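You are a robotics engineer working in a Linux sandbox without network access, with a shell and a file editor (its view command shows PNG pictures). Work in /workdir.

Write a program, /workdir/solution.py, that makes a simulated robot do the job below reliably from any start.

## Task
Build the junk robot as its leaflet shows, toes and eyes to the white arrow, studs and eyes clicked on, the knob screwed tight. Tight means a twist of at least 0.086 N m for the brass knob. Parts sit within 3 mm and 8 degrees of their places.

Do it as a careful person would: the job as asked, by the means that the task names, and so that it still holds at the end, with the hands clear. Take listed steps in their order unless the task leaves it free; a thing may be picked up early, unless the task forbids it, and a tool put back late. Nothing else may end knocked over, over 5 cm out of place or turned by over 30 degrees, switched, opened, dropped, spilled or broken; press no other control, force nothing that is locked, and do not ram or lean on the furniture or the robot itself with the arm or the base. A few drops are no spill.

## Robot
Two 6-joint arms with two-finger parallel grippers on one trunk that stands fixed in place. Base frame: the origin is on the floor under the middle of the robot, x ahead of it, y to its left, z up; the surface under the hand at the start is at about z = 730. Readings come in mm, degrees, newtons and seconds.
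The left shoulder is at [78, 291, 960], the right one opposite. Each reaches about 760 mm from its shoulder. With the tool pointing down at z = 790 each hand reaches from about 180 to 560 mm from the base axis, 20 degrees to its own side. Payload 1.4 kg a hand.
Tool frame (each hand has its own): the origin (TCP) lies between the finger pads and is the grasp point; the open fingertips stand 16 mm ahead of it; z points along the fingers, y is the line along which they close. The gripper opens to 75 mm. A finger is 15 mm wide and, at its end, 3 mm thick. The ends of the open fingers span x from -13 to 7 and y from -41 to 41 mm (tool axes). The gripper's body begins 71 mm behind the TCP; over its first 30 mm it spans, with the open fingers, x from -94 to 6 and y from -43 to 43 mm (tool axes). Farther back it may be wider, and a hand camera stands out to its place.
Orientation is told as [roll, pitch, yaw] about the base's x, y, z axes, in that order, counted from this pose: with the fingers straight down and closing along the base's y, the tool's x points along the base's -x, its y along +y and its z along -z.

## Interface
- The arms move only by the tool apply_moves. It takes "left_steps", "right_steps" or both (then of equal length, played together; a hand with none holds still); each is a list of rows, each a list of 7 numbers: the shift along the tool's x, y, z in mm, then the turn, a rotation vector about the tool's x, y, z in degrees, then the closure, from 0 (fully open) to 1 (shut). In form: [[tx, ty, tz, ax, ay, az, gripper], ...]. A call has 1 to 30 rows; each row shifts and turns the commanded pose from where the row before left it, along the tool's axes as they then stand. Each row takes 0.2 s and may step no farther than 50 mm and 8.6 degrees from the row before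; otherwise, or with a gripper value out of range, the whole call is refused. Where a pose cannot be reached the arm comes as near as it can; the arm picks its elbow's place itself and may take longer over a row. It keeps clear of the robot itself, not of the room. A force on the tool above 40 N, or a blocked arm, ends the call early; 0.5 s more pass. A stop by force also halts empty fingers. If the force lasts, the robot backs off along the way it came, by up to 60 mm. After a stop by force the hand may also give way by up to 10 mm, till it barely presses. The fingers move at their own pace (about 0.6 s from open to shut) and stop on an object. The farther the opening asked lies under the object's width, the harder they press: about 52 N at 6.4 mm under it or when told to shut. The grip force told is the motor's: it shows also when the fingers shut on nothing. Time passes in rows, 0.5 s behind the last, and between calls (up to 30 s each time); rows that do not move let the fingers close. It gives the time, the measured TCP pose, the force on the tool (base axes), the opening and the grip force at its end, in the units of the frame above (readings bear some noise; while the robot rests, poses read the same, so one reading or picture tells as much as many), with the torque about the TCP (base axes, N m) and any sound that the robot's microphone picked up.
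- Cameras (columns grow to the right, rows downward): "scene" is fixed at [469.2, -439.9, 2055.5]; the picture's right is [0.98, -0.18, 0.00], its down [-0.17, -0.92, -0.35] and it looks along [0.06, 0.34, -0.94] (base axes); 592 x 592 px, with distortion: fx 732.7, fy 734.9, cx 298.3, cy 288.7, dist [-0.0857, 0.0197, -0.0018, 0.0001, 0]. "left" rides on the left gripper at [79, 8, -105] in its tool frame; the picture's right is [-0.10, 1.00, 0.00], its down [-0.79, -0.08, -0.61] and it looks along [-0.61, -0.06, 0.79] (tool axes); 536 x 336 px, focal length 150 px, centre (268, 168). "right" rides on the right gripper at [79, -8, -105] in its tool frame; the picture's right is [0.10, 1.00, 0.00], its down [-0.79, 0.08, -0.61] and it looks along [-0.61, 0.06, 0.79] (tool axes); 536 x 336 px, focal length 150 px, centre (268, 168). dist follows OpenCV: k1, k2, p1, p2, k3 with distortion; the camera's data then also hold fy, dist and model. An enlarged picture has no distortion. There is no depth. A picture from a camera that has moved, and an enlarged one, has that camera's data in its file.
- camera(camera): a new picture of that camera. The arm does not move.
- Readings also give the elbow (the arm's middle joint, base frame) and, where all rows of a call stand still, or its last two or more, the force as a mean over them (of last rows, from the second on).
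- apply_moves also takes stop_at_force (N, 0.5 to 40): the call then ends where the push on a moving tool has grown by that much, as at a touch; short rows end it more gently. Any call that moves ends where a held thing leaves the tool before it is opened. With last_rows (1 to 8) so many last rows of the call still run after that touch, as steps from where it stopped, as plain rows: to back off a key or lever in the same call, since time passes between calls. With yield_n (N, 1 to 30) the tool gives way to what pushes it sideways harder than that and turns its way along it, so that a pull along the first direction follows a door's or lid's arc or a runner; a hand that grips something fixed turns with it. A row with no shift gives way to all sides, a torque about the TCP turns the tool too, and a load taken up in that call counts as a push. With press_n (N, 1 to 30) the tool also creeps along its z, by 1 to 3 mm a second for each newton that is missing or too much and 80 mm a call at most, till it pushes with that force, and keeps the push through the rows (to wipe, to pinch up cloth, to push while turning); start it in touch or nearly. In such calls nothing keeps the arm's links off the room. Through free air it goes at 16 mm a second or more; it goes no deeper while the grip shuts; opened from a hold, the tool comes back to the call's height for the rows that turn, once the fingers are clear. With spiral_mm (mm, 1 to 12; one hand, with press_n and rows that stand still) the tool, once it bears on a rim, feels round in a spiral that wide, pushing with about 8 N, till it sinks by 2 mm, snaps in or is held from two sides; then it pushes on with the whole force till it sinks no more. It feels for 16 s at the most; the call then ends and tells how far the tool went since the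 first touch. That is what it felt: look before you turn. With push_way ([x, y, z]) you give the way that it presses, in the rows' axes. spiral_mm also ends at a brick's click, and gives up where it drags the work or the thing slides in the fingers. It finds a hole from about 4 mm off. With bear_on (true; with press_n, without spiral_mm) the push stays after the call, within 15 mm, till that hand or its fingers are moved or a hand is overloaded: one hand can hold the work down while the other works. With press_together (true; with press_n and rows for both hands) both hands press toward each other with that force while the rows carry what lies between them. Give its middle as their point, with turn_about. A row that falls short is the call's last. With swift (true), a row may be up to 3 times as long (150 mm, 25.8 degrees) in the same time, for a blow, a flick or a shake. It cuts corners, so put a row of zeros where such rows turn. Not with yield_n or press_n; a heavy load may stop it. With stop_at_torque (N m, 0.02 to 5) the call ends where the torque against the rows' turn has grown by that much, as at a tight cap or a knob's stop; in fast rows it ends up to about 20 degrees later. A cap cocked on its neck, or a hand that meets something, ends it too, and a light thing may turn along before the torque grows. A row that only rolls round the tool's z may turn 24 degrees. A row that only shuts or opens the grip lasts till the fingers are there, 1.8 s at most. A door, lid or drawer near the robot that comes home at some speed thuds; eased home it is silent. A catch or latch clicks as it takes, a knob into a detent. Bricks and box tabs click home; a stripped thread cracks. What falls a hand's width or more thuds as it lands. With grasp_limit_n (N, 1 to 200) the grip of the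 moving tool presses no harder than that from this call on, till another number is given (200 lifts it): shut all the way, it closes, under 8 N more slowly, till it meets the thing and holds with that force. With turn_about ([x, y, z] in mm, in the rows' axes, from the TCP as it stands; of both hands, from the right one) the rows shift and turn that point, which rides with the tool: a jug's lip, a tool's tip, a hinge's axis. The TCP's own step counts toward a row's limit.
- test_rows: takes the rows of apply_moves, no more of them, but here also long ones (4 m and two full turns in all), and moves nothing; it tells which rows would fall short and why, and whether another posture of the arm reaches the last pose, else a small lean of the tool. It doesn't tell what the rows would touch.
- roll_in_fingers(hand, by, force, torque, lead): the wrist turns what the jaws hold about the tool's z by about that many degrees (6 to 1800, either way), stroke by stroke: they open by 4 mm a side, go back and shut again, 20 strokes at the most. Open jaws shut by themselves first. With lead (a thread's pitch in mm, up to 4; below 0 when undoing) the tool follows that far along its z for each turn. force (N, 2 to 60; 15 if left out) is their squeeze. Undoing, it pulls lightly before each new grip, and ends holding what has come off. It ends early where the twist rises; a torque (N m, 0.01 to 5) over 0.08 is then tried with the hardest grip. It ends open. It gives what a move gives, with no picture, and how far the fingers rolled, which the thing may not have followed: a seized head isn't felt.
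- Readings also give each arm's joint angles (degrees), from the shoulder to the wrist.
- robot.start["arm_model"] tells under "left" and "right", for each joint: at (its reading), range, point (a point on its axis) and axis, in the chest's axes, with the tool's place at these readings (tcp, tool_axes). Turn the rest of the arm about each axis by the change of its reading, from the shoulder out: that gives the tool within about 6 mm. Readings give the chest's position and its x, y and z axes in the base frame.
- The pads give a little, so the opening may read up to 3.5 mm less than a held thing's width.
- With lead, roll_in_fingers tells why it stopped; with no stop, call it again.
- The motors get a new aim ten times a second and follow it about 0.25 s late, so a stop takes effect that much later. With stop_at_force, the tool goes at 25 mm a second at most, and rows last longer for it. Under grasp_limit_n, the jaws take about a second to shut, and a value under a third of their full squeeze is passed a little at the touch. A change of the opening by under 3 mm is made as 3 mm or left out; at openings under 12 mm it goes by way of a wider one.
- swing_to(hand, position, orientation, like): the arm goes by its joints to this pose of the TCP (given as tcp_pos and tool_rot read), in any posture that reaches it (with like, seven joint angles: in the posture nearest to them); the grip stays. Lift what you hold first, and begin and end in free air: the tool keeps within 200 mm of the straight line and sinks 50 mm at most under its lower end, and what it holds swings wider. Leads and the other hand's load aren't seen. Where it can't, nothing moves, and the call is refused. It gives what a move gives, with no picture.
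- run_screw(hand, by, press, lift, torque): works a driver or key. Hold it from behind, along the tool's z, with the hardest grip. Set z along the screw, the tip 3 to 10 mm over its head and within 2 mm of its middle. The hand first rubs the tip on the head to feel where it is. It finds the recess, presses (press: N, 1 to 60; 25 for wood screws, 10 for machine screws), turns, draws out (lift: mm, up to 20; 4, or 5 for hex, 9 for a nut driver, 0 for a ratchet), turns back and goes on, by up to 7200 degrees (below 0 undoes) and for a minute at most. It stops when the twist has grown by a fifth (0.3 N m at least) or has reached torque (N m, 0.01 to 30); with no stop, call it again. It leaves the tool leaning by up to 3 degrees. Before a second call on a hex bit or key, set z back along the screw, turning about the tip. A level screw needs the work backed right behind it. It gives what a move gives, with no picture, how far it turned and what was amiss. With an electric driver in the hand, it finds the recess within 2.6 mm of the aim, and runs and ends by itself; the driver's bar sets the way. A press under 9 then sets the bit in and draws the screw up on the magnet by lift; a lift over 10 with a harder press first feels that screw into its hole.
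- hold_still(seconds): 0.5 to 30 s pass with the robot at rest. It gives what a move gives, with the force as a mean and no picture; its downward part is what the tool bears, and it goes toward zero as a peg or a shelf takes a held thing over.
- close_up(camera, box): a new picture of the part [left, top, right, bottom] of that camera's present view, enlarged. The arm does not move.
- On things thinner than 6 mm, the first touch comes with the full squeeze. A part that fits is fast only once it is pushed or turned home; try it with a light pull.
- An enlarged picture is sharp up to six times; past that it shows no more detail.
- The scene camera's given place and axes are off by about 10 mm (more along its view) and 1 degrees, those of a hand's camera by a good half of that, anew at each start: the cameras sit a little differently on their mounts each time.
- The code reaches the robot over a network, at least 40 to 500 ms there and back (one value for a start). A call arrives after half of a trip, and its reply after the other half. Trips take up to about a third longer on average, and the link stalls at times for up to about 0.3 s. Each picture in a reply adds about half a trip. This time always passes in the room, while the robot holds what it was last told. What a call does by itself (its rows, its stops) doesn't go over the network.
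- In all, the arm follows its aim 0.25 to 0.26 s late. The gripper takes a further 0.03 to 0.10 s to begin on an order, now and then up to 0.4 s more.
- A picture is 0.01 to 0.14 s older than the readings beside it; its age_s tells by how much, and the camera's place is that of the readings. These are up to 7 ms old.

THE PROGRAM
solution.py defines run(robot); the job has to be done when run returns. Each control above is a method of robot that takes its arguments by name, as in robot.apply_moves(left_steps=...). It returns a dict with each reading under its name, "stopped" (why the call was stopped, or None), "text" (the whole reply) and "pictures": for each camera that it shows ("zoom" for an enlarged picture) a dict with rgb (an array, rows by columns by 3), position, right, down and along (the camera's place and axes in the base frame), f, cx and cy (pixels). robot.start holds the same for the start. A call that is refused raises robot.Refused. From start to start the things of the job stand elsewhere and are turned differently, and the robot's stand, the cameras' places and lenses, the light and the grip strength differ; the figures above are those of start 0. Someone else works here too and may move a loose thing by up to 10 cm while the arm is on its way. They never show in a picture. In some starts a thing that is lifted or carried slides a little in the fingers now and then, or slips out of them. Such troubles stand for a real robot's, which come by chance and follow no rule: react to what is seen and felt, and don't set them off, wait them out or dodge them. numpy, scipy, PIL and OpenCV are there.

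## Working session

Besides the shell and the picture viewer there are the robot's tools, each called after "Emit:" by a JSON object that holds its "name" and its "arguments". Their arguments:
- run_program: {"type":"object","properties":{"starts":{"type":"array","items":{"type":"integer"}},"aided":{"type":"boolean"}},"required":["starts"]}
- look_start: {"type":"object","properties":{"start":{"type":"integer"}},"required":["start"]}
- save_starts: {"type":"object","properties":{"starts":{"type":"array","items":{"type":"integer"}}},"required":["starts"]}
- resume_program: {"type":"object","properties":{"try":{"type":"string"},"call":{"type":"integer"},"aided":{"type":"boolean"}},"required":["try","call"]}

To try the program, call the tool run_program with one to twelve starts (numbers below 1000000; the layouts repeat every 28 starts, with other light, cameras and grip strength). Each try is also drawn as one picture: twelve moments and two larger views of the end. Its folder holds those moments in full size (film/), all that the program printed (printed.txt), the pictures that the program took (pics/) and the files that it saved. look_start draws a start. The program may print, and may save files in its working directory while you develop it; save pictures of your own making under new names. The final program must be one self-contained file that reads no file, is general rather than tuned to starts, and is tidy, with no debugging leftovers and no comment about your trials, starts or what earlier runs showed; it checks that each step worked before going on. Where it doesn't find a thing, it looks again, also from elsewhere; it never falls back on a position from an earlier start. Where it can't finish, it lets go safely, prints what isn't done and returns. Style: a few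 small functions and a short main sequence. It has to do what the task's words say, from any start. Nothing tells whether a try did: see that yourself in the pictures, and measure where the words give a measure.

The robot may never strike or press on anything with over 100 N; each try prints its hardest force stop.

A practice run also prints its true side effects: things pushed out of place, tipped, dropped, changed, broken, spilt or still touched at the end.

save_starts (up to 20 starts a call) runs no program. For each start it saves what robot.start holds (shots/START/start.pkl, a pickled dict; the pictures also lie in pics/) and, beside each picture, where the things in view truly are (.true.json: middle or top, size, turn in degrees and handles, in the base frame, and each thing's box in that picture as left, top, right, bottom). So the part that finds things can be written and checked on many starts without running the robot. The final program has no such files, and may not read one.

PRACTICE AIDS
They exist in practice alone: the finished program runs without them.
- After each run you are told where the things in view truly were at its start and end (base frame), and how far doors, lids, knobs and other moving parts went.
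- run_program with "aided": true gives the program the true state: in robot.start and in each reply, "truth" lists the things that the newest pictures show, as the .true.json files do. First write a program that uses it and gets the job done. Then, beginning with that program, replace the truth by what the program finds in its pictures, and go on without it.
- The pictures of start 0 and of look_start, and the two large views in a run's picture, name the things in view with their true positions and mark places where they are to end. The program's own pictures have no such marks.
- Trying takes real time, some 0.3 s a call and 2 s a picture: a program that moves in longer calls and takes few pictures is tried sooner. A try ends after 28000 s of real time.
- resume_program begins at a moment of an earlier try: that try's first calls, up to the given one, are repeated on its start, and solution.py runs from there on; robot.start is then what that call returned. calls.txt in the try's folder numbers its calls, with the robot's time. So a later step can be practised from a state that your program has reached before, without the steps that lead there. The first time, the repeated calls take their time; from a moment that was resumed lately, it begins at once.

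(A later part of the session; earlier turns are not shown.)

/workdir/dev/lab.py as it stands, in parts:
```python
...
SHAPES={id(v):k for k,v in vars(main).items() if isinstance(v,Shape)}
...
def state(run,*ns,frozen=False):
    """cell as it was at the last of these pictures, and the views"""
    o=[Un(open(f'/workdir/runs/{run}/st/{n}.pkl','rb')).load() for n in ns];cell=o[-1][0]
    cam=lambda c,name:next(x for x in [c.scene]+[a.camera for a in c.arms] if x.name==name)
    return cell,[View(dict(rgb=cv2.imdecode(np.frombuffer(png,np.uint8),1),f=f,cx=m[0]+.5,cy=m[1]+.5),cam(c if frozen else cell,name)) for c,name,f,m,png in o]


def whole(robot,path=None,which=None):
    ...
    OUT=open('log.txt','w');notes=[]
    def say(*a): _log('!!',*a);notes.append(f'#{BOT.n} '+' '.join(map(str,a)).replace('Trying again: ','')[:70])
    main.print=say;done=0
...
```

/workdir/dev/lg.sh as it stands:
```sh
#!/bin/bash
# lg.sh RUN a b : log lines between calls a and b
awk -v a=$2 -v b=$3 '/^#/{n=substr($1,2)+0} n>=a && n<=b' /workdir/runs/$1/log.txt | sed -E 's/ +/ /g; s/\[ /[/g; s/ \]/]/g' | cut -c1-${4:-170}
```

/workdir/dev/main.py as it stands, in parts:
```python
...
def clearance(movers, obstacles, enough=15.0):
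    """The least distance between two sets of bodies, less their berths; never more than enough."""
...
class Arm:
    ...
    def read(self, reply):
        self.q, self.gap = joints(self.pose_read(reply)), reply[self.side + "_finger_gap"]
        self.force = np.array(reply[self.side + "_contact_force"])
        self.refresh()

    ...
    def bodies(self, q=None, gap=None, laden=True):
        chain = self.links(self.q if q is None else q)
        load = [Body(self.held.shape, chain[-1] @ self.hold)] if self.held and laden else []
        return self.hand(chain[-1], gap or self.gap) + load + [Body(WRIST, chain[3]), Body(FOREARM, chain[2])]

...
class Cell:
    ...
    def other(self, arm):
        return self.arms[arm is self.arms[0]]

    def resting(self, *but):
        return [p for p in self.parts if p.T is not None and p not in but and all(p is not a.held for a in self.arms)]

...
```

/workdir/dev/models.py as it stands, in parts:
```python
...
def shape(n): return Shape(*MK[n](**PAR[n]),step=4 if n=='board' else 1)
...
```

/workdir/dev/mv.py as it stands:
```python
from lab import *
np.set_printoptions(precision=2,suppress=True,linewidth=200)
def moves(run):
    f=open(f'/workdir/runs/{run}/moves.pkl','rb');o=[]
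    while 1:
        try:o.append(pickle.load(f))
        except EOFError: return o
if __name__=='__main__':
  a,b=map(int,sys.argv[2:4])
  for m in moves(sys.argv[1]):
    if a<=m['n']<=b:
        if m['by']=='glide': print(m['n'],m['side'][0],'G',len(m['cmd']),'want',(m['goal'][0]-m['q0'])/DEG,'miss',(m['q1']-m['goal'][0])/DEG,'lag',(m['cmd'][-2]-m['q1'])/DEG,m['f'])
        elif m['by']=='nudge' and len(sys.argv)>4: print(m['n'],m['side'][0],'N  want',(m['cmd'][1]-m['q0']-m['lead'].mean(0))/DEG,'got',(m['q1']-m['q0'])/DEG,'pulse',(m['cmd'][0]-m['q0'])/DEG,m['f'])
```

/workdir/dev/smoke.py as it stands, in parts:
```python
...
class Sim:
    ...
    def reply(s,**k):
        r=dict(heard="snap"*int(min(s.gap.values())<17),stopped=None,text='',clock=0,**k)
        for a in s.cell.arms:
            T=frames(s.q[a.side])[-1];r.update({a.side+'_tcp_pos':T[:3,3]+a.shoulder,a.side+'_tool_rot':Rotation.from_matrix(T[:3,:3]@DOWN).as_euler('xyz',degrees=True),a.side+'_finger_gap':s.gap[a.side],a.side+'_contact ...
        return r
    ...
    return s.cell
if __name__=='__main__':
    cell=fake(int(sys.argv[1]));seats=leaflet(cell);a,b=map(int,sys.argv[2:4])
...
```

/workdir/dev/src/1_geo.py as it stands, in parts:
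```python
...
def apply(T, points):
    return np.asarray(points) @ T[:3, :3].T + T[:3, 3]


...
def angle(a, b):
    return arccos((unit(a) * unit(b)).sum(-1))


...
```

View /tmp/m.png

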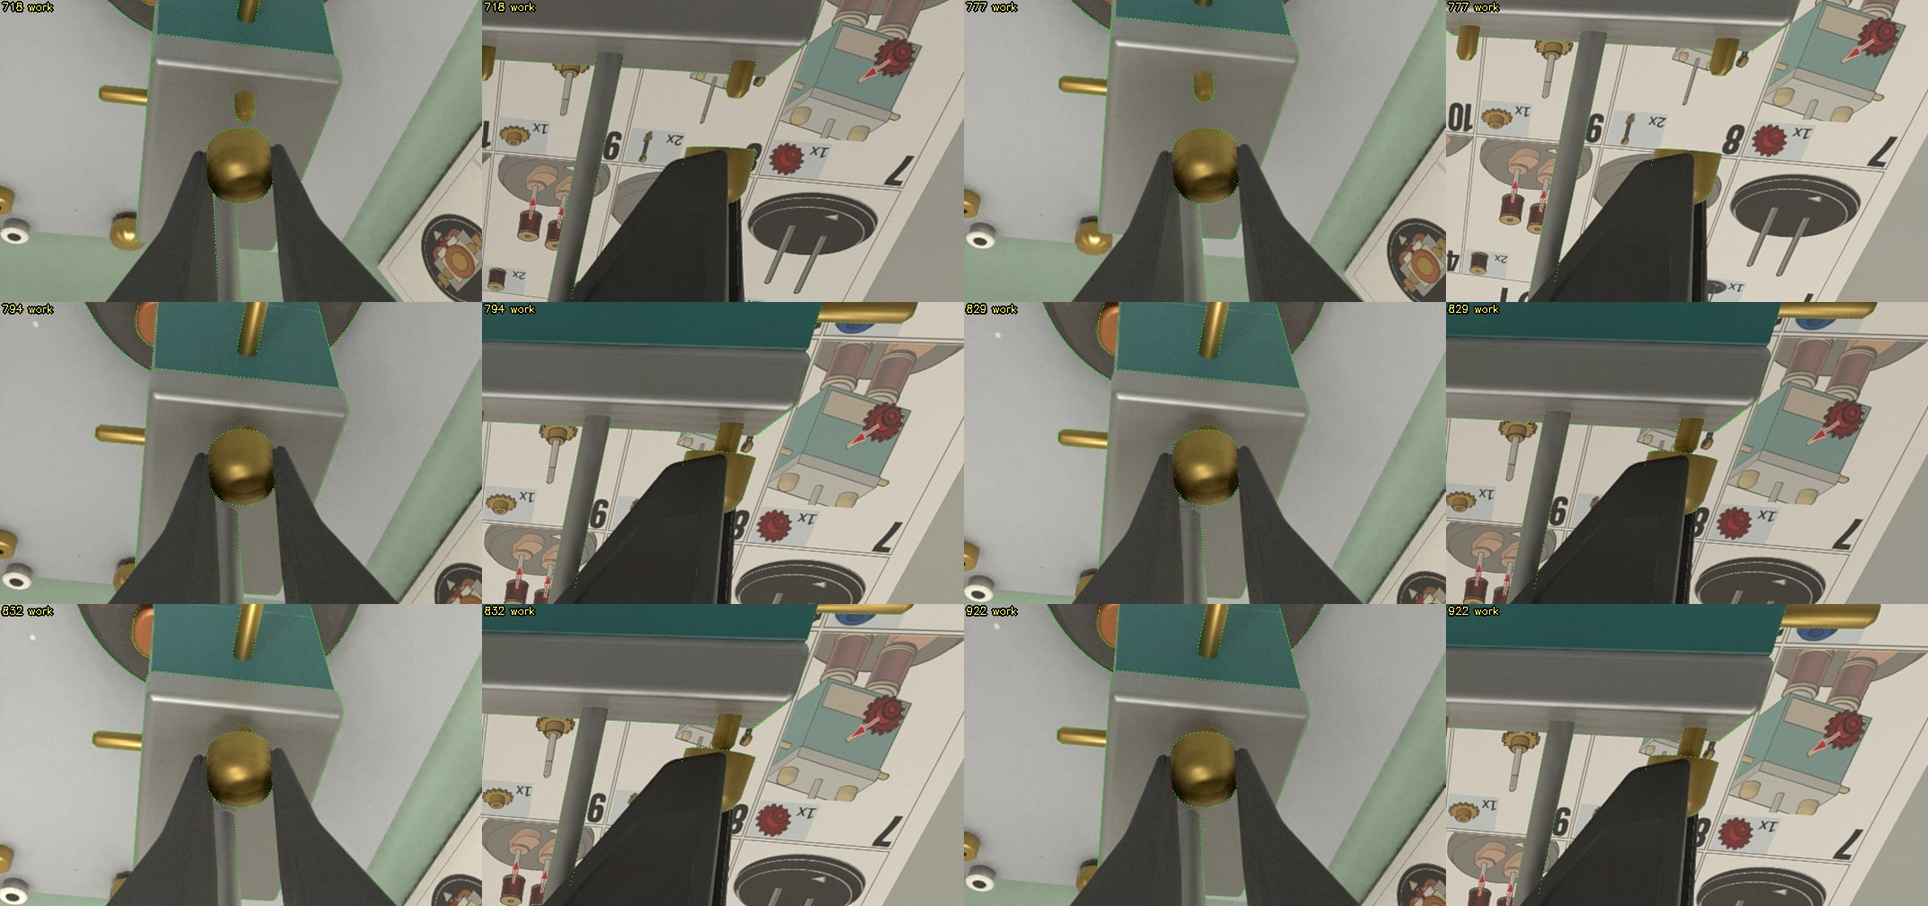

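```bash
cd /workdir/dev; sed -n 790,795p ../runs/029_start1/calls.txt | cut -c1-250; python3 mv.py 029_start1 718 830 n | sed -E 's/ +/ /g; s/\[ /[/g; s/ \]/]/g' | cut -c1-200
```

```text
790 1624.3 s apply_moves
791 1625.7 s apply_moves
792 1628.9 s apply_moves
793 1629.4 s close_up
794 1630.1 s close_up
795 1633.0 s apply_moves
719 l N want [-0. 0. -0. -0.52 0.54 0.] got [-0.02 0.01 -0.03 -0.49 0.29 -0.02] pulse [0.1 -0.23 -0.15 -2.21 1.98 0.25] [-0.4 0.3 -0.7]
720 l N want [-0. 0. -0. 0. 0.3 0.] got [0.09 0.02 -0.08 0.06 0.27 0.09] pulse [0.1 -0.23 -0.15 -0.24 1.8 0.25] [-1.1 0.5 -1.]
721 l N want [-0. 0. -0. 0. -0.19 0.] got [0.09 -0.02 0. 0.04 -0.56 -0.1] pulse [0.1 -0.23 -0.15 -0.24 -2.4 0.25] [-0.7 0.1 -1.]
722 l N want [-0. 0. -0. 0. 0.2 0.] got [0.05 0.02 -0.05 0.03 0.18 0.05] pulse [0.1 -0.23 -0.15 -0.24 1.63 0.25] [0. -0.1 -0.2]
723 l N want [-0. 0. -0. 0. -0.11 0.] got [0.05 -0.08 0.11 -0.12 -0.32 0.05] pulse [0.1 -0.23 -0.15 -0.24 -1.84 0.25] [-0.2 0.6 -0.3]
726 l N want [-0. 0. -0. 0. 0.64 0.] got [0.03 -0.03 0.07 -0.06 0.59 0.03] pulse [0.1 -0.23 -0.15 -0.24 2.54 0.25] [-0.9 -0.4 0.2]
729 l G 6 want [0.73 2.36 -3.98 3.95 -1.4 0.41] miss [-0.09 0.13 -0.29 -0.16 -0.26 0.32] lag [0.54 1.19 -0.93 0.67 -0.6 1.] [-1.7 -0.5 -1.]
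732 l N want [-0. -0. -0. 0.37 0.57 -0.] got [0.02 0.06 -0.09 0.72 0.23 0.02] pulse [0.13 -0.27 -0.08 2.6 2.52 0.17] [-1.6 0.1 -1.9]
733 l N want [-0. -0. -0. -0.26 0.3 -0.] got [0.01 0.04 -0.08 0.04 -0. 0.01] pulse [0.13 -0.27 -0.08 -1.69 2.29 0.17] [-1.8 -0.3 -1.]
734 l N want [-0. -0. -0. -0.22 0.28 -0.] got [-0.01 0.01 -0.03 0.03 0. -0.01] pulse [0.13 -0.27 -0.08 -1.92 2.54 0.17] [-2.1 -0.6 -0.7]
735 l N want [-0. -0. 0. -0.22 0.31 -0.] got [0.02 -0.09 0.12 -0.13 -0.01 0.02] pulse [0.13 -0.27 -0.08 -2.21 2.8 0.17] [-2. -0.6 -1.3]
736 l N want [-0. -0. -0. -0.2 0.27 -0.] got [-0.05 0.02 -0.08 0.05 0.11 -0.05] pulse [0.13 -0.27 -0.08 -2.28 2.72 0.17] [-0.1 -0.6 0.3]
737 l N want [-0. -0. -0. -0.18 0.27 -0.] got [0. 0. 0.02 -0.02 0. 0.] pulse [0.13 -0.27 -0.08 -2.54 2.73 0.17] [-0.8 -0.7 -1.1]
738 l N want [-0. -0. -0. -0.18 0.27 -0.] got [-0.02 0.04 -0.08 0.04 0.01 -0.02] pulse [0.13 -0.27 -0.08 -2.72 2.73 0.17] [-0.2 -1.4 -1.2]
739 l N want [-0. -0. 0. -0.14 0.31 -0.] got [0.01 -0.05 0.09 -0.14 -0.01 0.01] pulse [0.13 -0.27 -0.08 -2.91 2.81 0.17] [-1.1 -0.6 0.2]
740 l N want [-0. -0. -0. -0.09 0.29 -0.] got [-0.06 0.05 -0.06 0.01 -0.01 0.04] pulse [0.13 -0.27 -0.08 -2.82 2.77 0.17] [-3.2 0.1 -0.2]
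741 l N want [-0. -0. -0. 0. 0.43 -0.] got [0.01 -0.01 -0.01 0.02 -0. 0.01] pulse [0.13 -0.27 -0.08 -0.2 3.05 0.17] [-1.4 0.1 -0.2]
742 l N want [-0. -0. 0. -0.06 0.4 -0.] got [-0.01 0.05 -0.09 0.04 0.1 -0.01] pulse [0.13 -0.27 -0.08 -2.86 2.99 0.17] [-1. 0.5 -0.5]
743 l N want [-0. -0. 0. 0. 0.33 -0.] got [-0.01 -0.02 0.03 -0.01 0. -0.01] pulse [0.13 -0.27 -0.08 -0.2 2.84 0.17] [-2. -1.5 -1.9]
744 l N want [-0. -0. 0. 0. 0.34 -0.] got [-0.09 -0.05 0.1 -0.05 -0. 0.01] pulse [0.13 -0.27 -0.08 -0.2 2.86 0.17] [-2.4 0.7 -2.3]
745 l N want [-0. -0. -0. -0.08 0.54 -0.] got [-0. -0.03 0.03 -0.11 0.1 -0.] pulse [0.13 -0.27 -0.08 -3.02 3.26 0.17] [-0.6 -0.6 0.7]
748 l N want [-0. -0. -0. 0. 0.38 -0.] got [0.07 0.04 -0.08 0.04 0.01 -0.03] pulse [0.13 -0.27 -0.08 -0.2 2.94 0.17] [-1.8 -0.5 -1.2]
749 l N want [-0. -0. 0. 0. 0.22 -0.] got [0. -0. -0.04 0.04 0. 0.] pulse [0.13 -0.27 -0.08 -0.2 2.62 0.17] [-0.9 -0.3 -0.1]
750 l N want [-0. -0. 0. 0. 0.22 -0.] got [-0.01 0.03 -0.06 0.04 0. -0.01] pulse [0.13 -0.27 -0.08 -0.2 2.62 0.17] [0.6 -2.1 -0.3]
751 l N want [-0. -0. 0. 0. 0.23 -0.] got [0.01 -0.01 -0.01 0.02 -0. 0.01] pulse [0.13 -0.27 -0.08 -0.2 2.65 0.17] [-0.4 -2. -1.8]
752 l N want [-0. -0. 0. 0. 0.2 -0.] got [0. 0. 0. 0. 0. 0.] pulse [0.13 -0.27 -0.08 -0.2 2.6 0.17] [-1.7 -1.3 -0.7]
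753 l N want [-0. -0. 0. 0. 0.2 -0.] got [-0.09 -0.02 0.02 -0.01 0.1 0.01] pulse [0.13 -0.27 -0.08 -0.2 2.6 0.17] [-1.4 0. -1.1]
754 l N want [-0. -0. 0. 0. 0.3 -0.] got [-0.04 0.01 -0.01 0. 0.01 -0.04] pulse [0.13 -0.27 -0.08 -0.2 2.79 0.17] [-2.2 0.9 -1.5]
755 l N want [-0. -0. 0. 0. 0.4 -0.] got [-0.07 -0.01 -0.05 0.06 0.09 0.03] pulse [0.13 -0.27 -0.08 -0.2 2.98 0.17] [0.3 -0.8 -0.2]
756 l N want [-0. -0. 0. 0. 0.45 -0.] got [0.06 -0.01 0.06 -0.05 0.11 -0.03] pulse [0.13 -0.27 -0.08 -0.2 3.09 0.17] [-0.7 0.5 -0.3]
757 l N want [-0. -0. 0. 0. 0.21 -0.] got [0. 0. -0.03 0.03 -0.03 0.1] pulse [0.13 -0.27 -0.08 -0.2 2.61 0.17] [-0.6 0.3 0.7]
758 l N want [-0. -0. 0. 0. 0.21 -0.] got [-0. -0. 0.01 -0.01 0.03 -0.1] pulse [0.13 -0.27 -0.08 -0.2 2.61 0.17] [0.4 -0.3 0.3]
759 l N want [-0. -0. 0. 0. 0.21 -0.] got [0.04 -0.02 -0.07 0.09 -0.01 0.04] pulse [0.13 -0.27 -0.08 -0.2 2.61 0.17] [0.3 -1.4 0.3]
762 l N want [-0. -0. 0. 0. 0.28 -0.] got [0.03 -0.02 0.01 0.01 -0.01 0.02] pulse [0.13 -0.27 -0.08 -0.2 2.75 0.17] [-0.9 -0.9 -0.8]
763 l N want [-0. -0. 0. 0. 0.23 -0.] got [0.01 0.02 -0.03 0.01 -0. 0.01] pulse [0.13 -0.27 -0.08 -0.2 2.64 0.17] [-0.2 -0.6 -1.]
764 l N want [-0. -0. 0. 0. 0.22 -0.] got [-0.01 -0.02 0.03 -0.01 0. -0.01] pulse [0.13 -0.27 -0.08 -0.2 2.62 0.17] [-1.1 -0.9 -0.7]
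765 l N want [-0. -0. 0. 0. 0.23 -0.] got [0.01 0.02 -0.07 0.05 -0. 0.01] pulse [0.13 -0.27 -0.08 -0.2 2.64 0.17] [1.3 -2. 0.6]
766 l N want [-0. -0. 0. 0. 0.22 -0.] got [0. 0. 0.02 -0.02 0. 0.] pulse [0.13 -0.27 -0.08 -0.2 2.62 0.17] [0.2 -0.3 -0.7]
767 l N want [-0. -0. 0. 0. 0.22 -0.] got [-0.04 -0.01 -0.01 0.01 0.11 -0.04] pulse [0.13 -0.27 -0.08 -0.2 2.62 0.17] [-0.7 -0.1 -1.1]
768 l N want [-0. -0. 0. 0. 0.2 -0.] got [0. -0. -0.02 0.02 0. 0.] pulse [0.13 -0.27 -0.08 -0.2 2.6 0.17] [-0.5 -1.6 -0.7]
769 l N want [-0. -0. 0. 0. 0.2 -0.] got [0.01 -0.01 0.01 -0. -0. 0.01] pulse [0.13 -0.27 -0.08 -0.2 2.6 0.17] [-1.2 -0.4 -1.5]
770 l N want [-0. -0. 0. 0. 0.18 -0.] got [0. -0. -0.02 0.02 0. 0.] pulse [0.13 -0.27 -0.08 -0.2 2.54 0.17] [0.4 -1.3 0.]
771 l N want [-0. -0. 0. 0. 0.18 -0.] got [0.01 -0.01 0.01 -0. -0. 0.01] pulse [0.13 -0.27 -0.08 -0.2 2.54 0.17] [-1.7 -0.6 -1.]
772 l N want [-0. -0. 0. -0.05 0.15 -0.] got [-0.04 0.03 -0.07 0.04 -0.02 0.06] pulse [0.13 -0.27 -0.08 -2.93 2.48 0.17] [0.2 0.1 -0.9]
773 l N want [-0. -0. 0. 0. 0.23 -0.] got [0.03 -0.05 0.09 0.07 -0. 0.03] pulse [0.13 -0.27 -0.08 -0.2 2.65 0.17] [-3.1 0.8 -2.]
774 l N want [-0. -0. 0. -0.18 0.16 -0.] got [0. 0.06 -0.24 0.19 -0. 0.] pulse [0.13 -0.27 -0.08 -3.3 2.5 0.17] [-1.6 -1.1 -0.7]
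775 l N want [-0. -0. 0. -0.13 0.15 -0.] got [-0.05 -0.06 0.08 -0.12 0.01 -0.05] pulse [0.13 -0.27 -0.08 -3.34 2.48 0.17] [-1.5 -0.4 -0.7]
778 l N want [-0. -0. 0. -0.1 0.22 -0.] got [0. 0.07 -0.17 0.1 -0. 0.] pulse [0.13 -0.27 -0.08 -3.28 2.63 0.17] [1. -1. -0.9]
779 l N want [-0. -0. 0. 0. 0.21 -0.] got [-0.13 -0.06 0.12 -0.06 0.14 -0.13] pulse [0.13 -0.27 -0.08 -0.2 2.61 0.17] [0.3 -1.2 -1.]
780 l N want [-0. -0. 0. -0.09 0.4 -0.] got [0.04 0.04 -0.09 0.05 -0.01 0.04] pulse [0.13 -0.27 -0.08 -3.27 2.99 0.17] [-0.9 -0.2 -1.1]
781 l N want [-0. -0. 0. -0.05 0.31 -0.] got [0.03 -0.09 -0.09 0.08 -0.01 0.02] pulse [0.13 -0.27 -0.08 -3.2 2.8 0.17] [-2.4 0.9 -2.]
782 l N want [-0. -0. 0. 0. 0.26 -0.] got [0.01 0.03 -0.14 0.22 0. 0.01] pulse [0.13 -0.27 -0.08 -0.2 2.7 0.17] [-2.3 -0.2 -0.7]
783 l N want [-0. -0. 0. -0.12 0.22 -0.] got [-0. 0.08 -0.45 0.27 -0. -0.] pulse [0.13 -0.27 -0.08 -3.33 2.64 0.17] [-2.6 0.1 -2.1]
784 l N want [-0. 0.56 0. 0. 0.24 -0.] got [-0.03 0.15 -0.01 0.06 0.12 -0.03] pulse [0.13 2.18 -0.08 -0.2 2.66 0.17] [-1.9 -0.3 -1.1]
785 l N want [-0. -0. 0. 0. 0.19 -0.] got [0.01 -0.01 -0.03 0.04 -0. 0.01] pulse [0.13 -0.27 -0.08 -0.2 2.57 0.17] [-3.4 1.2 -1.6]
786 l N want [-0. -0. 0. 0. 0.17 -0.] got [0.03 -0. -0.06 0.07 -0.01 0.03] pulse [0.13 -0.27 -0.08 -0.2 2.52 0.17] [-1.4 -0.6 -0.7]
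787 l N want [-0. 0.5 0. 0. 0.1 -0.] got [-0. 0.34 0.21 -0.14 -0.08 0.] pulse [0.13 2.36 -0.08 -0.2 2.38 0.17] [-1.6 1.5 -0.6]
788 l N want [-0. -0. 0. -0.08 0.18 -0.] got [-0.03 -0. -0.05 -0.05 0. -0.03] pulse [0.13 -0.27 -0.08 -3.25 2.55 0.17] [-1. -0.3 -0.2]
789 l N want [-0. -0. 0. 0. 0.26 -0.] got [-0.01 -0.02 0.03 -0.01 0. -0.01] pulse [0.13 -0.27 -0.08 -0.2 2.7 0.17] [-1. -0.7 0.1]
790 l N want [-0. -0. 0. 0. 0.27 -0.] got [-0.02 0. -0.05 0.04 0.11 -0.02] pulse [0.13 -0.27 -0.08 -0.2 2.72 0.17] [0.3 -0.7 -0.4]
791 l N want [-0. -0. 0. 0. 0.22 -0.] got [0.03 0. 0.02 -0.02 -0.01 0.03] pulse [0.13 -0.27 -0.08 -0.2 2.62 0.17] [-0.8 -1. -0.6]
792 l G 11 want [0. 3.48 0. 0. 0. 0.] miss [-0.01 -0.8 -0.31 0.26 -0.37 0.03] lag [0.13 2.05 0.23 -0.46 0.35 0.14] [-1. -1.2 1.7]
795 l G 7 want [0. -1.84 0. 0. 0. 0.] miss [0.05 -0.42 -0.05 0.01 -0.13 0.02] lag [0.08 -1.36 -0.03 -0.21 0.1 0.15] [0.6 0.7 0.1]
798 l N want [-0. -0. 0. 0.1 0.42 -0.] got [-0.07 -0.02 -0.08 0.77 0.55 -0.06] pulse [0.13 -0.27 -0.08 1.67 3.03 0.17] [-0.7 0.3 -1.]
799 l N want [-0. -0. 0. -0.59 0.05 -0.] got [-0.13 0.05 -0.06 -0.39 -0.04 0.06] pulse [0.13 -0.27 -0.08 -4.26 2.12 0.17] [-1.5 1. -0.5]
800 l N want [-0. -0. 0. -0.15 0.36 -0.] got [0.11 0.01 -0.04 0.03 -0. 0.01] pulse [0.13 -0.27 -0.08 -3.38 2.86 0.17] [-2.2 0.3 -0.8]
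801 l N want [-0. -0. 0. -0.13 0.12 -0.] got [-0.03 -0.06 0. -0.05 0. -0.03] pulse [0.13 -0.27 -0.08 -3.36 2.42 0.17] [-1.7 0.8 -1.2]
802 l N want [-0. -0. 0. -0.09 0.19 -0.] got [0.07 0.09 -0.21 0.12 -0.02 0.07] pulse [0.13 -0.27 -0.08 -3.27 2.57 0.17] [-1. 0.7 -1.5]
805 l N want [-0. -0. 0. 0. 0.21 -0.] got [-0.01 -0.02 -0.12 0.23 0.11 -0.01] pulse [0.13 -0.27 -0.08 -0.2 2.61 0.17] [-2.4 0.5 -0.5]
806 l N want [-0. -0. 0. -0.16 0.13 -0.] got [-0.01 -0.02 -0.03 -0.05 -0. -0.01] pulse [0.13 -0.27 -0.08 -3.41 2.44 0.17] [-0.8 -0.4 -1.1]
807 l N want [-0. -0. 0. -0.08 0.15 -0.] got [0.01 0.02 -0.01 -0.01 -0. 0.01] pulse [0.13 -0.27 -0.08 -3.25 2.48 0.17] [-1.5 -0.2 -1.2]
808 l N want [-0. -0. 0. -0.06 0.13 -0.] got [-0.01 0.03 -0.05 0.01 0. -0.01] pulse [0.13 -0.27 -0.08 -3.21 2.45 0.17] [-3.5 0. -1.8]
811 l N want [-0. -0. 0. 0. 0.19 -0.] got [0.02 -0.08 -0.34 0.42 -0.01 0.02] pulse [0.13 -0.27 -0.08 -0.2 2.58 0.17] [-3.8 0.7 -2.4]
812 l N want [-0. -0. 0. -0.13 0.15 -0.] got [-0.01 -0.03 -0.11 0.04 -0. -0.01] pulse [0.13 -0.27 -0.08 -3.35 2.49 0.17] [-2.7 -0.7 -1.5]
813 l N want [-0. 0.5 0. -0.06 0.17 -0.] got [-0.01 0.47 -0.01 -0.16 -0.08 -0.01] pulse [0.13 2.55 -0.08 -3.21 2.53 0.17] [-2.6 0.7 -2.]
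814 l N want [-0. -0. 0. 0.11 0.28 -0.] got [-0.04 0.01 -0.11 0.59 0.14 -0.03] pulse [0.13 -0.27 -0.08 1.28 2.75 0.17] [-3.6 0. -1.7]
815 l N want [-0. -0. 0. -0.37 0.24 -0.] got [-0.1 -0. -0.31 0.01 -0.01 -0.01] pulse [0.13 -0.27 -0.08 -3.71 2.67 0.17] [-3. 1.5 -1.9]
816 l N want [-0. -0. 0. -0.09 0.49 -0.] got [-0.07 -0.05 -0.06 -0.01 0.22 -0.07] pulse [0.13 -0.27 -0.08 -3.27 3.17 0.17] [-2.9 0. -1.1]
817 l N want [-0. -0. 0. 0. 0.46 -0.] got [-0.1 0.07 -0.37 0.39 0.11 -0.] pulse [0.13 -0.27 -0.08 -0.2 3.1 0.17] [-3. 1.5 -2.5]
818 l N want [-0. 0.54 0. -0.06 0.58 -0.] got [0.13 0.25 -0.02 -0.13 0.07 0.12] pulse [0.13 2.67 -0.08 -3.22 3.35 0.17] [-2.9 0.2 -1.8]
819 l N want [-0. -0. 0. 0.08 0.2 -0.] got [0.02 0. -0.07 0.46 0.12 0.02] pulse [0.13 -0.27 -0.08 0.83 2.58 0.17] [-1.8 0.5 -0.7]
820 l N want [-0. -0. 0. -0.31 -0. -0.] got [-0.05 -0.03 0.01 -0.19 0. -0.06] pulse [0.13 -0.27 -0.08 -3.62 -0.02 0.17] [-2. 0.1 -0.8]
821 l N want [-0. -0. 0. -0.13 0.17 -0.] got [-0.07 0.03 -0.09 0.06 -0.01 0.03] pulse [0.13 -0.27 -0.08 -3.36 2.53 0.17] [-3.3 0.9 -1.5]
822 l N want [-0. -0. 0. -0.11 0.32 -0.] got [0.04 -0.03 0. -0.08 -0.02 0.03] pulse [0.13 -0.27 -0.08 -3.31 2.84 0.17] [-1.2 0.6 0.4]
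823 l N want [-0. -0. 0. 0. 0.25 -0.] got [0. -0.02 -0.02 0.03 0.13 -0.09] pulse [0.13 -0.27 -0.08 -0.2 2.68 0.17] [0.3 -0.5 -1.]
824 l N want [-0. -0. 0. -0.05 0.14 -0.] got [0. 0. 0.02 -0.02 0. 0.] pulse [0.13 -0.27 -0.08 -3.2 2.47 0.17] [-2.3 0.3 -1.2]
827 l G 11 want [0. 3.93 0. 0. 0. 0.] miss [-0.07 -1.06 -0.11 0.16 -0.34 -0.03] lag [0.19 2.31 0.03 -0.36 0.32 0.19] [-0.1 0.7 0.7]
830 l G 7 want [0. 1.17 0. 0. 0. 0.] miss [0.06 -0.93 -0.38 0.35 -0.1 0.06] lag [0.07 2.17 0.3 -0.54 0.08 0.11] [-2.4 1.4 0.7]
```

```bash
cd /workdir/dev; cat > cl.py <<'E'
from lab import *
NAMES=['fingerL','fingerR','hand','stalk','lens','wrist','fore']
def name(b): return getattr(b.shape,'name',None) or SHAPES[id(b.shape)]
def report(run,n,side=None):
    cell,_=state(run,n)
    for arm in cell.arms:
        if side and arm.side[0]!=side or not side and not arm.held: continue
        o=[(round(float(clearance([b],[x],25)),1),k,name(x)) for k,b in zip(NAMES,arm.bodies(laden=False)) for x in cell.fixed+cell.resting()+cell.other(arm).bodies()]
        print(run,n,arm.side,arm.held and arm.held.shape.name,'q',arm.q/DEG,'lean %.0f'%(angle(arm.T[:3,2],-Z)/DEG),sorted(x for x in o if x[0]<12)[:4],'rodtip in tool',apply(inv(arm.T)@cell.tin.T,[0,0,164]))
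    return cell
if __name__=='__main__':
    for n in sys.argv[2:]: report(sys.argv[1],int(n))
E
python3 cl.py 029_start1 718 731 777 794; for s in 0 1 2 3 4 5 8 9; do echo "--- s$s"; awk '/==== seat 7/{p=1} /==== seat 9/{p=0} p' ../runs/029_start$s/log.txt | grep -E "take|!!|mounting|SOUND|seat |plan" | sed -E 's/ +/ /g; s/\[ /[/g; s/ \]/]/g; s/shoulder //; s/Trying again: //' | cut -c1-90 | head -24; done
```

```text
029_start1 718 left shoulder stud q [-24.84  24.31  -2.64  49.22  -3.08   1.95] lean 17 [(-1.3, 'fingerR', 'tea tin'), (11.1, 'fingerL', 'tea tin')] rodtip in tool [-45.7   -6.37 -46.42]
029_start1 731 left shoulder stud q [-23.91  26.72  -6.9   52.46  -4.29   2.76] lean 16 [(-0.4, 'fingerR', 'tea tin'), (10.4, 'fingerL', 'tea tin')] rodtip in tool [-40.29  -5.31 -46.  ]
029_start1 777 left shoulder stud q [-24.13  26.67  -7.49  53.46  -3.39   2.84] lean 15 [(0.9, 'fingerR', 'tea tin'), (8.7, 'fingerL', 'tea tin')] rodtip in tool [-41.31  -3.24 -43.64]
029_start1 794 left shoulder stud q [-24.21  29.86  -8.57  54.36  -3.52   2.81] lean 12 [(1.1, 'fingerR', 'tea tin'), (2.6, 'hand', 'tea tin'), (4.6, 'fingerL', 'tea tin')] rodtip in tool [-43.2   -2.95 -61.7 ]
--- s0
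#599 ==== seat 7 stud
#599 plan 0.51
#599 take stud left lean 22.5 [431.11 -47.56 748.05]
#611 mounting 0.09 0.0
#635 SOUND heard: snap
#637 ==== seat 8 stud
#637 plan 0.95
#637 take stud right lean 45.0 [260.59 79.91 748.05]
#649 mounting 0.21 0.0
#707 SOUND heard: snap
--- s1
#691 ==== seat 7 stud
#691 plan 0.4
#691 take stud left lean 15.0 [391.72 32.6 748.05]
#705 mounting 0.05 0.0
#941 !! the stud does not go onto its peg
#964 plan 0.39
#964 take stud left lean 15.0 [340.38 -25.04 748.05]
#977 mounting 0.05 0.0
#1161 seat 0.31 [-0.41 -0.22 0.7] [1.14 -0.25 56.39]
#1165 seat 0.31 [-0.4 -0.19 0.74] [1.36 -0.29 55.92]
#1165 !! the stud is not on its peg
#1215 plan 0.39
#1215 take stud left lean 15.0 [405.1 -52. 748.05]
#1230 mounting 0.04 0.0
#1427 !! the stud does not go onto its peg
#1486 plan 0.39
#1486 take stud left lean 15.0 [372.25 280.84 748.05]
#1500 mounting 0.04 0.0
#1827 !! the stud does not go onto its peg
#1880 plan 0.46
#1880 take stud left lean 15.0 [396.15 303.81 748.05]
#1894 mounting 0.08 0.0
#2027 !! the stud does not go onto its peg
#2050 plan 0.47
--- s2
#658 ==== seat 7 stud
#658 plan 0.42
#658 take stud left lean 15.0 [378.52 -107.52 748.05]
#678 mounting 0.06 0.0
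#749 seat 0.63 [-0.05 -0.37 0.71] [2. 0.06 31.26]
#749 !! the stud cannot be reached on its peg
#769 seat 0.71 [-0.15 0.25 0.66] [1.15 -0.77 32.22]
#769 !! the stud cannot be reached on its peg
#788 seat 0.65 [-0.18 -0.04 0.45] [1.97 -0.35 33.04]
#788 !! the stud cannot be reached on its peg
#807 seat 0.42 [0.07 -0.07 0.68] [1.8 -0.12 30.62]
#807 !! the stud cannot be reached on its peg
#827 seat 0.55 [-0.21 -0.41 0.82] [0.85 -0.21 33.36]
#827 !! the stud cannot be reached on its peg
#845 seat 0.57 [-0.17 -0.47 1.21] [1.29 -0.84 30.64]
#870 seat 0.66 [0.21 -0.12 0.72] [1.79 -0.01 31.74]
#870 !! the stud cannot be reached on its peg
#889 seat 0.65 [0.25 -0. 1.16] [0.76 -0.87 32.53]
#899 SOUND heard: snap
#901 ==== seat 8 stud
#901 plan 0.57
#901 take stud left lean 7.5 [224.76 163. 748.05]
#915 mounting inf None
#915 !! the stud cannot be seated as it is held
--- s3
#562 ==== seat 7 stud
#562 plan 0.49
#562 take stud left lean 15.0 [420.53 97.61 748.05]
#577 mounting 0.09 0.0
#646 seat 0.64 [-0.25 -0.24 0.79] [0.55 -0.19 74.4]
#646 !! the stud cannot be reached on its peg
#676 seat 0.52 [-0.22 -0.53 0.89] [0.63 -0.5 74.03]
#676 !! the stud cannot be reached on its peg
#706 seat 0.68 [-0.19 -0.2 0.89] [0.85 -0.48 74.33]
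#706 !! the stud cannot be reached on its peg
#728 seat 0.42 [-0.31 -0.35 0.83] [0.44 0.08 72.08]
#728 !! the stud cannot be reached on its peg
#749 seat 0.66 [-0.27 -0.36 1.04] [1.09 -0.58 74.57]
#773 seat 0.63 [-0.17 -0.06 1.14] [0.23 -0.34 76.61]
#794 seat 0.63 [-0.17 -1.04 1.25] [1.17 -1.25 77.67]
#829 seat 0.59 [-0.3 -0.02 1.18] [0.29 -0.61 82.32]
#840 SOUND heard: snap
#842 !! the stud is not home
#858 ==== seat 8 stud
#858 plan 1.12
#858 take stud left lean -22.5 [248.99 182.68 748.05]
#868 mounting 0.71 0.0
#896 SOUND heard: snap
--- s4
#624 ==== seat 7 stud
#624 plan 0.62
#624 take stud left lean -7.5 [194.41 218.22 748.05]
#629 SOUND left hand out of reach, approached as far as the arm can: row 3 (row 3: the arm
#630 !! the left arm falls short
#644 plan 0.62
#644 take stud left lean -7.5 [194.24 218.79 748.05]
#649 SOUND left hand out of reach, approached as far as the arm can: row 2 (row 2: the arm
#650 !! the left arm falls short
#662 plan 0.62
#662 take stud left lean -7.5 [194.06 219.13 748.05]
#667 SOUND left hand out of reach, approached as far as the arm can: row 2 (row 2: the arm
#668 !! the left arm falls short
#680 plan 0.62
#680 take stud left lean -7.5 [194.06 219.29 748.05]
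#685 SOUND left hand out of reach, approached as far as the arm can: row 2 (row 2: the arm
#686 !! the left arm falls short
#698 plan 0.62
#698 take stud left lean -7.5 [193.96 219.37 748.05]
#703 SOUND left hand out of reach, approached as far as the arm can: row 2 (row 2: the arm
#704 !! the left arm falls short
#716 plan 0.62
#716 take stud left lean -7.5 [193.79 219.39 748.05]
#721 SOUND left hand out of reach, approached as far as the arm can: row 2 (row 2: the arm
--- s5
#711 ==== seat 7 stud
#711 plan 0.43
#711 take stud left lean 15.0 [242.87 111.38 748.05]
#735 mounting 0.07 0.0
#768 seat 0.69 [-0.11 0.31 1.22] [-0.68 -0.21 59.56]
#801 seat 0.69 [-0.17 -0.13 1.25] [0.15 0.22 58.96]
#819 seat 0.7 [0.03 -0.04 1.27] [-0.15 -0.04 60.13]
#838 seat 0.7 [-0.29 -0.09 1.32] [0.04 -0.65 60.68]
#847 SOUND heard: snap
#849 !! the stud is not home
#871 ==== seat 8 stud
#871 plan 9.0
#871 take eye right lean 0.0 [419.81 -108.93 747.45]
#889 plan 9.0
#889 take eye left lean 0.0 [398.99 -26.17 747.45]
#919 plan 9.0
#919 take collar cog right lean 30.0 [564.9 -14.83 748.1]
#938 plan 9.0
#938 take collar cog right lean 7.5 [416.29 -97.11 748.1]
#955 plan 9.0
#955 take collar cog right lean 7.5 [492.29 -72.26 748.1]
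#982 plan 9.0
#982 take collar cog right lean 7.5 [414.49 -103.67 748.1]
#998 plan 9.0
--- s8
#710 ==== seat 7 stud
#710 plan 0.4
#710 take stud left lean 15.0 [390.35 34.84 748.05]
#723 mounting 0.06 0.0
#957 !! the stud does not go onto its peg
#980 plan 0.4
#980 take stud left lean 15.0 [358.94 296.6 748.05]
#990 mounting 0.05 0.0
#1196 SOUND left hand out of reach, approached as far as the arm can: row 2 (row 2: joint 
#1197 !! the left arm falls short
#1220 plan 0.42
#1220 take stud left lean 15.0 [406.1 272.53 748.05]
#1235 mounting 0.08 0.0
#1543 !! the stud does not go onto its peg
#1567 plan 0.45
#1567 take stud left lean 15.0 [381.55 339.27 748.05]
#1581 mounting 0.1 0.0
#1891 seat 0.21 [0. -0.09 -1.13] [-0.22 0.19 82.12]
#1895 seat 0.26 [0.2 0.29 -2.14] [-0.12 0.14 81.65]
#1895 !! the stud is not on its peg
#1953 plan 0.65
#1953 take stud left lean 22.5 [414.86 -121.91 748.05]
#1969 mounting 0.29 0.0
#2065 !! the stud does not go onto its peg
--- s9
#571 ==== seat 7 stud
#571 plan 0.45
#571 take stud left lean 15.0 [283.06 118.75 748.05]
#574 SOUND left hand out of reach, approached as far as the arm can: row 23 (row 23: the a
#575 !! it found no way there; nothing moved
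#590 plan 0.45
#590 take stud left lean 15.0 [283.06 118.75 748.05]
#606 mounting 0.05 0.0
#657 seat 0.67 [0.12 0.22 1.18] [1.01 -0.1 74.4]
#674 SOUND heard: snap
#676 ==== seat 8 stud
#676 plan 0.75
#676 take stud right lean 37.5 [579.56 -61.36 748.05]
#687 mounting 0.14 0.0
#761 !! the stud does not go onto its peg
#786 plan 0.43
#786 take stud left lean 7.5 [314.75 104.02 748.05]
#810 mounting 0.13 0.0
#1146 !! the stud does not go onto its peg
#1169 plan 0.36
#1169 take stud left lean 7.5 [389.69 338.92 748.05]
#1190 !! the stud is not between the fingers
#1205 plan 0.36
#1205 take stud left lean 7.5 [369.39 335.76 748.05]
```

```bash
cd /workdir; grep -rl "spiral\|press_n\|roll_in" --include=*.py --include=*.txt . | head; ls runs/029_start0 | head -40 | tr '\n' ' '; echo; cat > dev/stat_.py <<'E'
import re,sys,glob,collections
for run in sys.argv[1:]:
    L=open(f'/workdir/runs/{run}/log.txt').read().split('\n');o=[];cur=None
    for l in L:
        m=re.match(r'#(\d+) ==== seat (\d+)',l)
        if m: cur=dict(i=int(m[2]),a=int(m[1]),tf=0,w=0,take=0,bad=0);o.append(cur)
        if cur and l.startswith('#'):
            cur['b']=int(l.split()[0][1:]);cur['tf']+='trim failed' in l;cur['w']+='  work' in l;cur['take']+=' take ' in l and '!!' not in l or ' drag ' in l;cur['bad']+='!!' in l
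    print(run[-7:],' '.join(f"{c['i']}:{c['b']-c['a']}"+(f"t{c['take']}" if c['take']>1 else '')+(f"f{c['tf']}" if c['tf'] else '')+(f"!{c['bad']}" if c['bad'] else '') for c in o))
E
python3 dev/stat_.py 029_start{0,1,2,3,4,5,8,9}; grep -h "SOUND" runs/029_start*/log.txt | grep -v "snap" | sed -E 's/^#[0-9]+ //; s/[0-9]+/N/g' | cut -c1-200 | sort | uniq -c
```

```text
calls.txt ck101.pkl ck1067.pkl ck1141.pkl ck1194.pkl ck1276.pkl ck1338.pkl ck1429.pkl ck150.pkl ck1663.pkl ck1669.pkl ck1681.pkl ck1687.pkl ck1766.pkl ck231.pkl ck298.pkl ck338.pkl ck393.pkl ck439.pkl ck599.pkl ck637.pkl ck709.pkl ck751.pkl ck843.pkl ck906.pkl film film.png log.txt moves.pkl ov pics printed.txt solution.py st 
_start0 0:49 1:81t2 2:67 3:40 4:55 5:46 6:160t6f1 7:38 8:72 9:42 10:92!1 11:63 12:161t3f2!1 13:74f1 14:53 15:82t2 16:62 17:91t2f1!1 18:234t3!1 9:6 10:12 11:6 13:79f2
_start1 0:46 1:68t2 2:41 3:56 4:42 5:48 6:237t5f3!1 7:1744t8f42!9 8:309t3!2 9:67 10:93t2 11:308t7!9 12:58 13:44 14:161t3!3 15:972t40f7!9 16:63 17:36!17
_start2 0:47 1:45 2:47 3:41 4:58 5:47 6:208t8!1 7:243f1!6 8:112t3f1!2 9:47 10:121t3 11:273t7!6 12:51 13:53 14:57 15:439!9 16:65 17:45 18:178 9:383!9
_start3 0:46 1:43 2:48 3:50 4:47 5:39 6:122t4 7:296f3!5 8:40 9:49 10:166t3 11:417!9 12:83 13:98f2 14:60 15:60 16:41 17:35 18:182 9:27 10:7 11:363t4!9
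_start4 0:47 1:110t2f1!1 2:39 3:44 4:38 5:52 6:115t4 7:134t8!9 8:133t8!9 9:418t2!9 10:73 11:400t4f2!1 12:70f1 13:48 14:217t5f1!4 15:225t10!9 16:144t8!9
_start5 0:53 1:45 2:39 3:43 4:42 5:47 6:255t12f1 7:160f1!1 8:994t43!9 9:95 10:64t2!1 11:119t2 12:49 13:48 14:51 15:1932t65f42!9 16:58 17:79 18:1377t2!9
_start8 0:44 1:64t2 2:71f2 3:80f1 4:51 5:82t2!2 6:197t7 7:1767t8f46!9 8:579t2f21!1 9:89f1 10:353t3f2!3 11:110t3!1 12:48 13:54 14:74f1 15:179t2!4 16:49 17:39 18:1083!1
_start9 0:75t2 1:82t2 2:47 3:62 4:43 5:50 6:88t2!1 7:105t2f1!1 8:1907t8f82!9 9:166t3f1!2 10:626t9f2!7 11:1534t64f1!9 12:81 13:507t3f1!9
      5 SOUND heard: thud
      2 SOUND left hand out of reach, approached as far as the arm can: row N (row N: joint N at its end (N is at the shoulder); short by N.N mm and N.N degrees)
      4 SOUND left hand out of reach, approached as far as the arm can: row N (row N: the arm can't take that pose from this posture; short by N.N mm and N.N degrees)
      1 SOUND left hand out of reach, approached as far as the arm can: row N (row N: the arm is stretched; short by N.N mm and N.N degrees)
      1 SOUND left hand out of reach, approached as far as the arm can: row N (row N: the arm would meet the other arm; short by N.N mm and N.N degrees)
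     67 SOUND left hand out of reach, approached as far as the arm can: row N (row N: the arm would meet the robot's body; short by N.N mm and N.N degrees)
      4 SOUND right hand out of reach, approached as far as the arm can: row N (row N: the arm can't take that pose from this posture; short by N.N mm and N.N degrees)
```

```bash
cd /workdir; grep "SOUND" runs/029_start*/log.txt | grep -v "snap" | sed -E 's/runs.029_start//; s/.log.txt//; s/hand out of reach, approached as far as the arm can: //' | awk '!/robot.s body/ || (++n%9==1)' | cut -c1-170; dev/lg.sh 029_start4 2175 2215; python3 - <<'E'
import sys;sys.path.insert(0,'/workdir/dev')
from mv import *
for run,ns in (('029_start4',(625,631)),('029_start4',(2186,2194)),('029_start9',(571,576)),('029_start0',(994,998)),('029_start0',(1455,1459)),('029_start1',(4510,4520))):
    for m in moves(run):
        if ns[0]<=m['n']<=ns[1]: print(run[-2:],m['n'],m['side'][0],m['by'],len(m['cmd']),m['q0']/DEG,'->',m['q1']/DEG,m['f'])
E
```

```text
0:#997 SOUND left row 2 (row 2: the arm can't take that pose from this posture; short by 10.0 mm and 1.0 degrees)
0:#1458 SOUND right row 1 (row 1: the arm can't take that pose from this posture; short by 4.0 mm and 2.0 degrees)
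1:#583 SOUND left row 1 (row 1: joint 4 at its end (1 is at the shoulder); short by 20.0 mm and 4.0 degrees)
1:#3334 SOUND left row 1 (row 1: the arm is stretched; short by 16.0 mm and 2.0 degrees)
1:#3657 SOUND left row 3 (row 3: the arm would meet the robot's body; short by 4.0 mm and 1.0 degrees)
1:#4531 SOUND left row 2 (row 2: the arm would meet the robot's body; short by 3.0 mm and 1.0 degrees)
2:#491 SOUND left row 24 (row 24: the arm can't take that pose from this posture; short by 24.0 mm and 5.0 degrees)
2:#1665 SOUND heard: thud
2:#1666 SOUND heard: thud
4:#649 SOUND left row 2 (row 2: the arm would meet the robot's body; short by 6.0 mm and 0.0 degrees)
4:#788 SOUND left row 26 (row 26: the arm would meet the robot's body; short by 7.0 mm and 3.0 degrees)
4:#858 SOUND left row 2 (row 2: the arm would meet the robot's body; short by 6.0 mm and 2.0 degrees)
4:#1667 SOUND heard: thud
4:#2211 SOUND left row 14 (row 14: the arm would meet the robot's body; short by 10.0 mm and 2.0 degrees)
4:#2305 SOUND left row 2 (row 2: the arm would meet the robot's body; short by 9.0 mm and 0.0 degrees)
4:#2431 SOUND left row 2 (row 2: the arm would meet the robot's body; short by 8.0 mm and 1.0 degrees)
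5:#594 SOUND right row 27 (row 27: the arm can't take that pose from this posture; short by 5.0 mm and 1.0 degrees)
5:#2946 SOUND left row 15 (row 15: the arm can't take that pose from this posture; short by 15.0 mm and 2.0 degrees)
8:#1196 SOUND left row 2 (row 2: joint 4 at its end (1 is at the shoulder); short by 9.0 mm and 3.0 degrees)
8:#3512 SOUND left row 1 (row 1: the arm can't take that pose from this posture; short by 0.0 mm and 3.0 degrees)
8:#3801 SOUND right row 12 (row 12: the arm can't take that pose from this posture; short by 14.0 mm and 1.0 degrees)
9:#574 SOUND left row 23 (row 23: the arm would meet the other arm; short by 12.0 mm and 2.0 degrees)
9:#2990 SOUND right row 1 (row 1: the arm can't take that pose from this posture; short by 19.0 mm and 6.0 degrees)
9:#5043 SOUND heard: thud
9:#5054 SOUND heard: thud
#2181 tried 49 [('eye', 0.37, 178), ('eye', 0.37, 178), ('eye', 0.37, 178), ('eye', 0.36, 178), ('eye', 0.36, 178), ('eye', 0.36, 178)]
#2181 examined eye 0.37 [176.74 113.18 733.27] [0.34 1.08 -2.18]
#2187 tried 49 [('knob', 0.33, 76), ('knob', 0.33, 76), ('knob', 0.32, 76), ('knob', 0.32, 76), ('knob', 0.32, 76), ('knob', 0.32, 76)]
#2187 examined brass knob 0.33 [369.1 -56.31 743.93] [0.3 -0.14 2.95]
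#2187 plan 9.0
#2187 take eye left lean 165.0 [176.74 113.18 735.45]
#2191 !! Trying again: stopped in row 28 (left hand): the arm was blocked (arm near the robot's body); the commanded pose is now the measured one
#2203 found brass knob 0.32 [368.85 -56.2 741.01] 74.2 False
#2210 tried 49 [('knob', 0.33, 76), ('knob', 0.33, 75), ('knob', 0.32, 75), ('knob', 0.32, 75), ('knob', 0.32, 75), ('knob', 0.32, 75)]
#2210 examined brass knob 0.33 [368.92 -55.37 743.37] [0.07 0.83 2.36]
#2210 plan 9.0
#2210 take eye left lean 165.0 [176.74 113.18 735.45]
#2211 SOUND left hand out of reach, approached as far as the arm can: row 14 (row 14: the arm would meet the robot's body; short by 10.0 mm and 2.0 degrees)
#2214 SOUND left hand out of reach, approached as far as the arm can: row 2 (row 2: the arm would meet the robot's body; short by 10.0 mm and 3.0 degrees)
#2215 !! Trying again: the left arm falls short
t4 625 l glide 27 [-14.32  28.65 -14.96  59.13  11.47 -28.47] -> [-37.98  15.59  49.56  35.3    2.76  22.52] [ 0.9 -0.7 -2.1]
t4 626 l glide 5 [-37.98  15.59  49.56  35.3    2.76  22.52] -> [-37.04  13.95  51.74  33.39   3.21  23.45] [-0.3  0.3 -0.1]
t4 631 l glide 7 [-37.02  16.49  51.84  31.26   2.8   23.54] -> [-37.44  10.27  48.09  40.24   2.79  22.88] [ 1.5 -0.1  0.1]
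t4 2189 r glide 32 [ 44.02  46.41 -14.77  47.76 -19.82  54.03] -> [-75.12 -25.78  25.47  70.21   0.31  -0.3 ] [-1.1  1.4 -1.9]
t4 2192 l glide 8 [-58.56  28.18  18.38  61.85   1.48   9.24] -> [-58.89  31.18  12.73  64.6    1.43   8.73] [ 1.8 -1.1  0.2]
t4 2193 l glide 28 [-58.89  31.18  12.73  64.6    1.43   8.73] -> [ 74.97 -25.32  24.77  70.35   0.61  -0.03] [-0.7 -0.2 -0.2]
t9 573 l glide 37 [-24.77  37.12 -28.24  62.32   3.05 -12.37] -> [-45.32  -2.04  38.53  36.17  -3.21  13.62] [-0.1 -0.6 -0.8]
t9 576 l glide 25 [-45.82  14.29  46.1   11.35  -2.76  12.79] -> [-45.9   -2.65  39.1   35.27  -2.6   12.62] [-0.4  1.4 -0.1]
t0 994 l nudge 2 [-28.93  47.72 -59.89  69.73  -1.18  -3.66] -> [-28.95  49.49 -64.56  72.31  -1.4   -3.58] [-2.7  0.9 -1. ]
t0 995 l nudge 2 [-28.95  49.49 -64.56  72.31  -1.4   -3.58] -> [-29.06  53.15 -70.7   75.8   -1.26  -3.63] [-2.8  1.1 -0.8]
t0 996 l nudge 2 [-29.06  53.15 -70.7   75.8   -1.26  -3.63] -> [-29.12  53.56 -71.38  77.79  -1.04  -3.57] [-1.7  1.  -0.9]
t0 1455 r nudge 2 [ 34.99  48.1  -57.36  58.6    3.83  -0.62] -> [ 34.96  48.31 -59.66  59.89   3.86  -0.63] [-0.5 -0.8  0.1]
t0 1456 r nudge 2 [ 34.96  48.31 -59.66  59.89   3.86  -0.63] -> [ 34.97  51.75 -64.93  62.71   3.84  -0.63] [-4.2 -3.1 -0.6]
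t0 1457 r nudge 2 [ 34.97  51.75 -64.93  62.71   3.84  -0.63] -> [ 34.98  55.85 -71.8   67.59   3.91  -0.64] [-1.   0.2 -1.6]
t1 4512 r glide 34 [ 35.2   11.19  30.84 -17.59   3.53  -0.79] -> [-75.5  -25.74  25.24  69.59   0.42   0.75] [-0.7  0.8 -0.7]
t1 4514 l glide 37 [-16.24  -9.38  43.87 -18.68 -45.1   11.87] -> [-68.96  59.97 -29.32  79.84   3.33 102.8 ] [-0.2  2.3  0.2]
```

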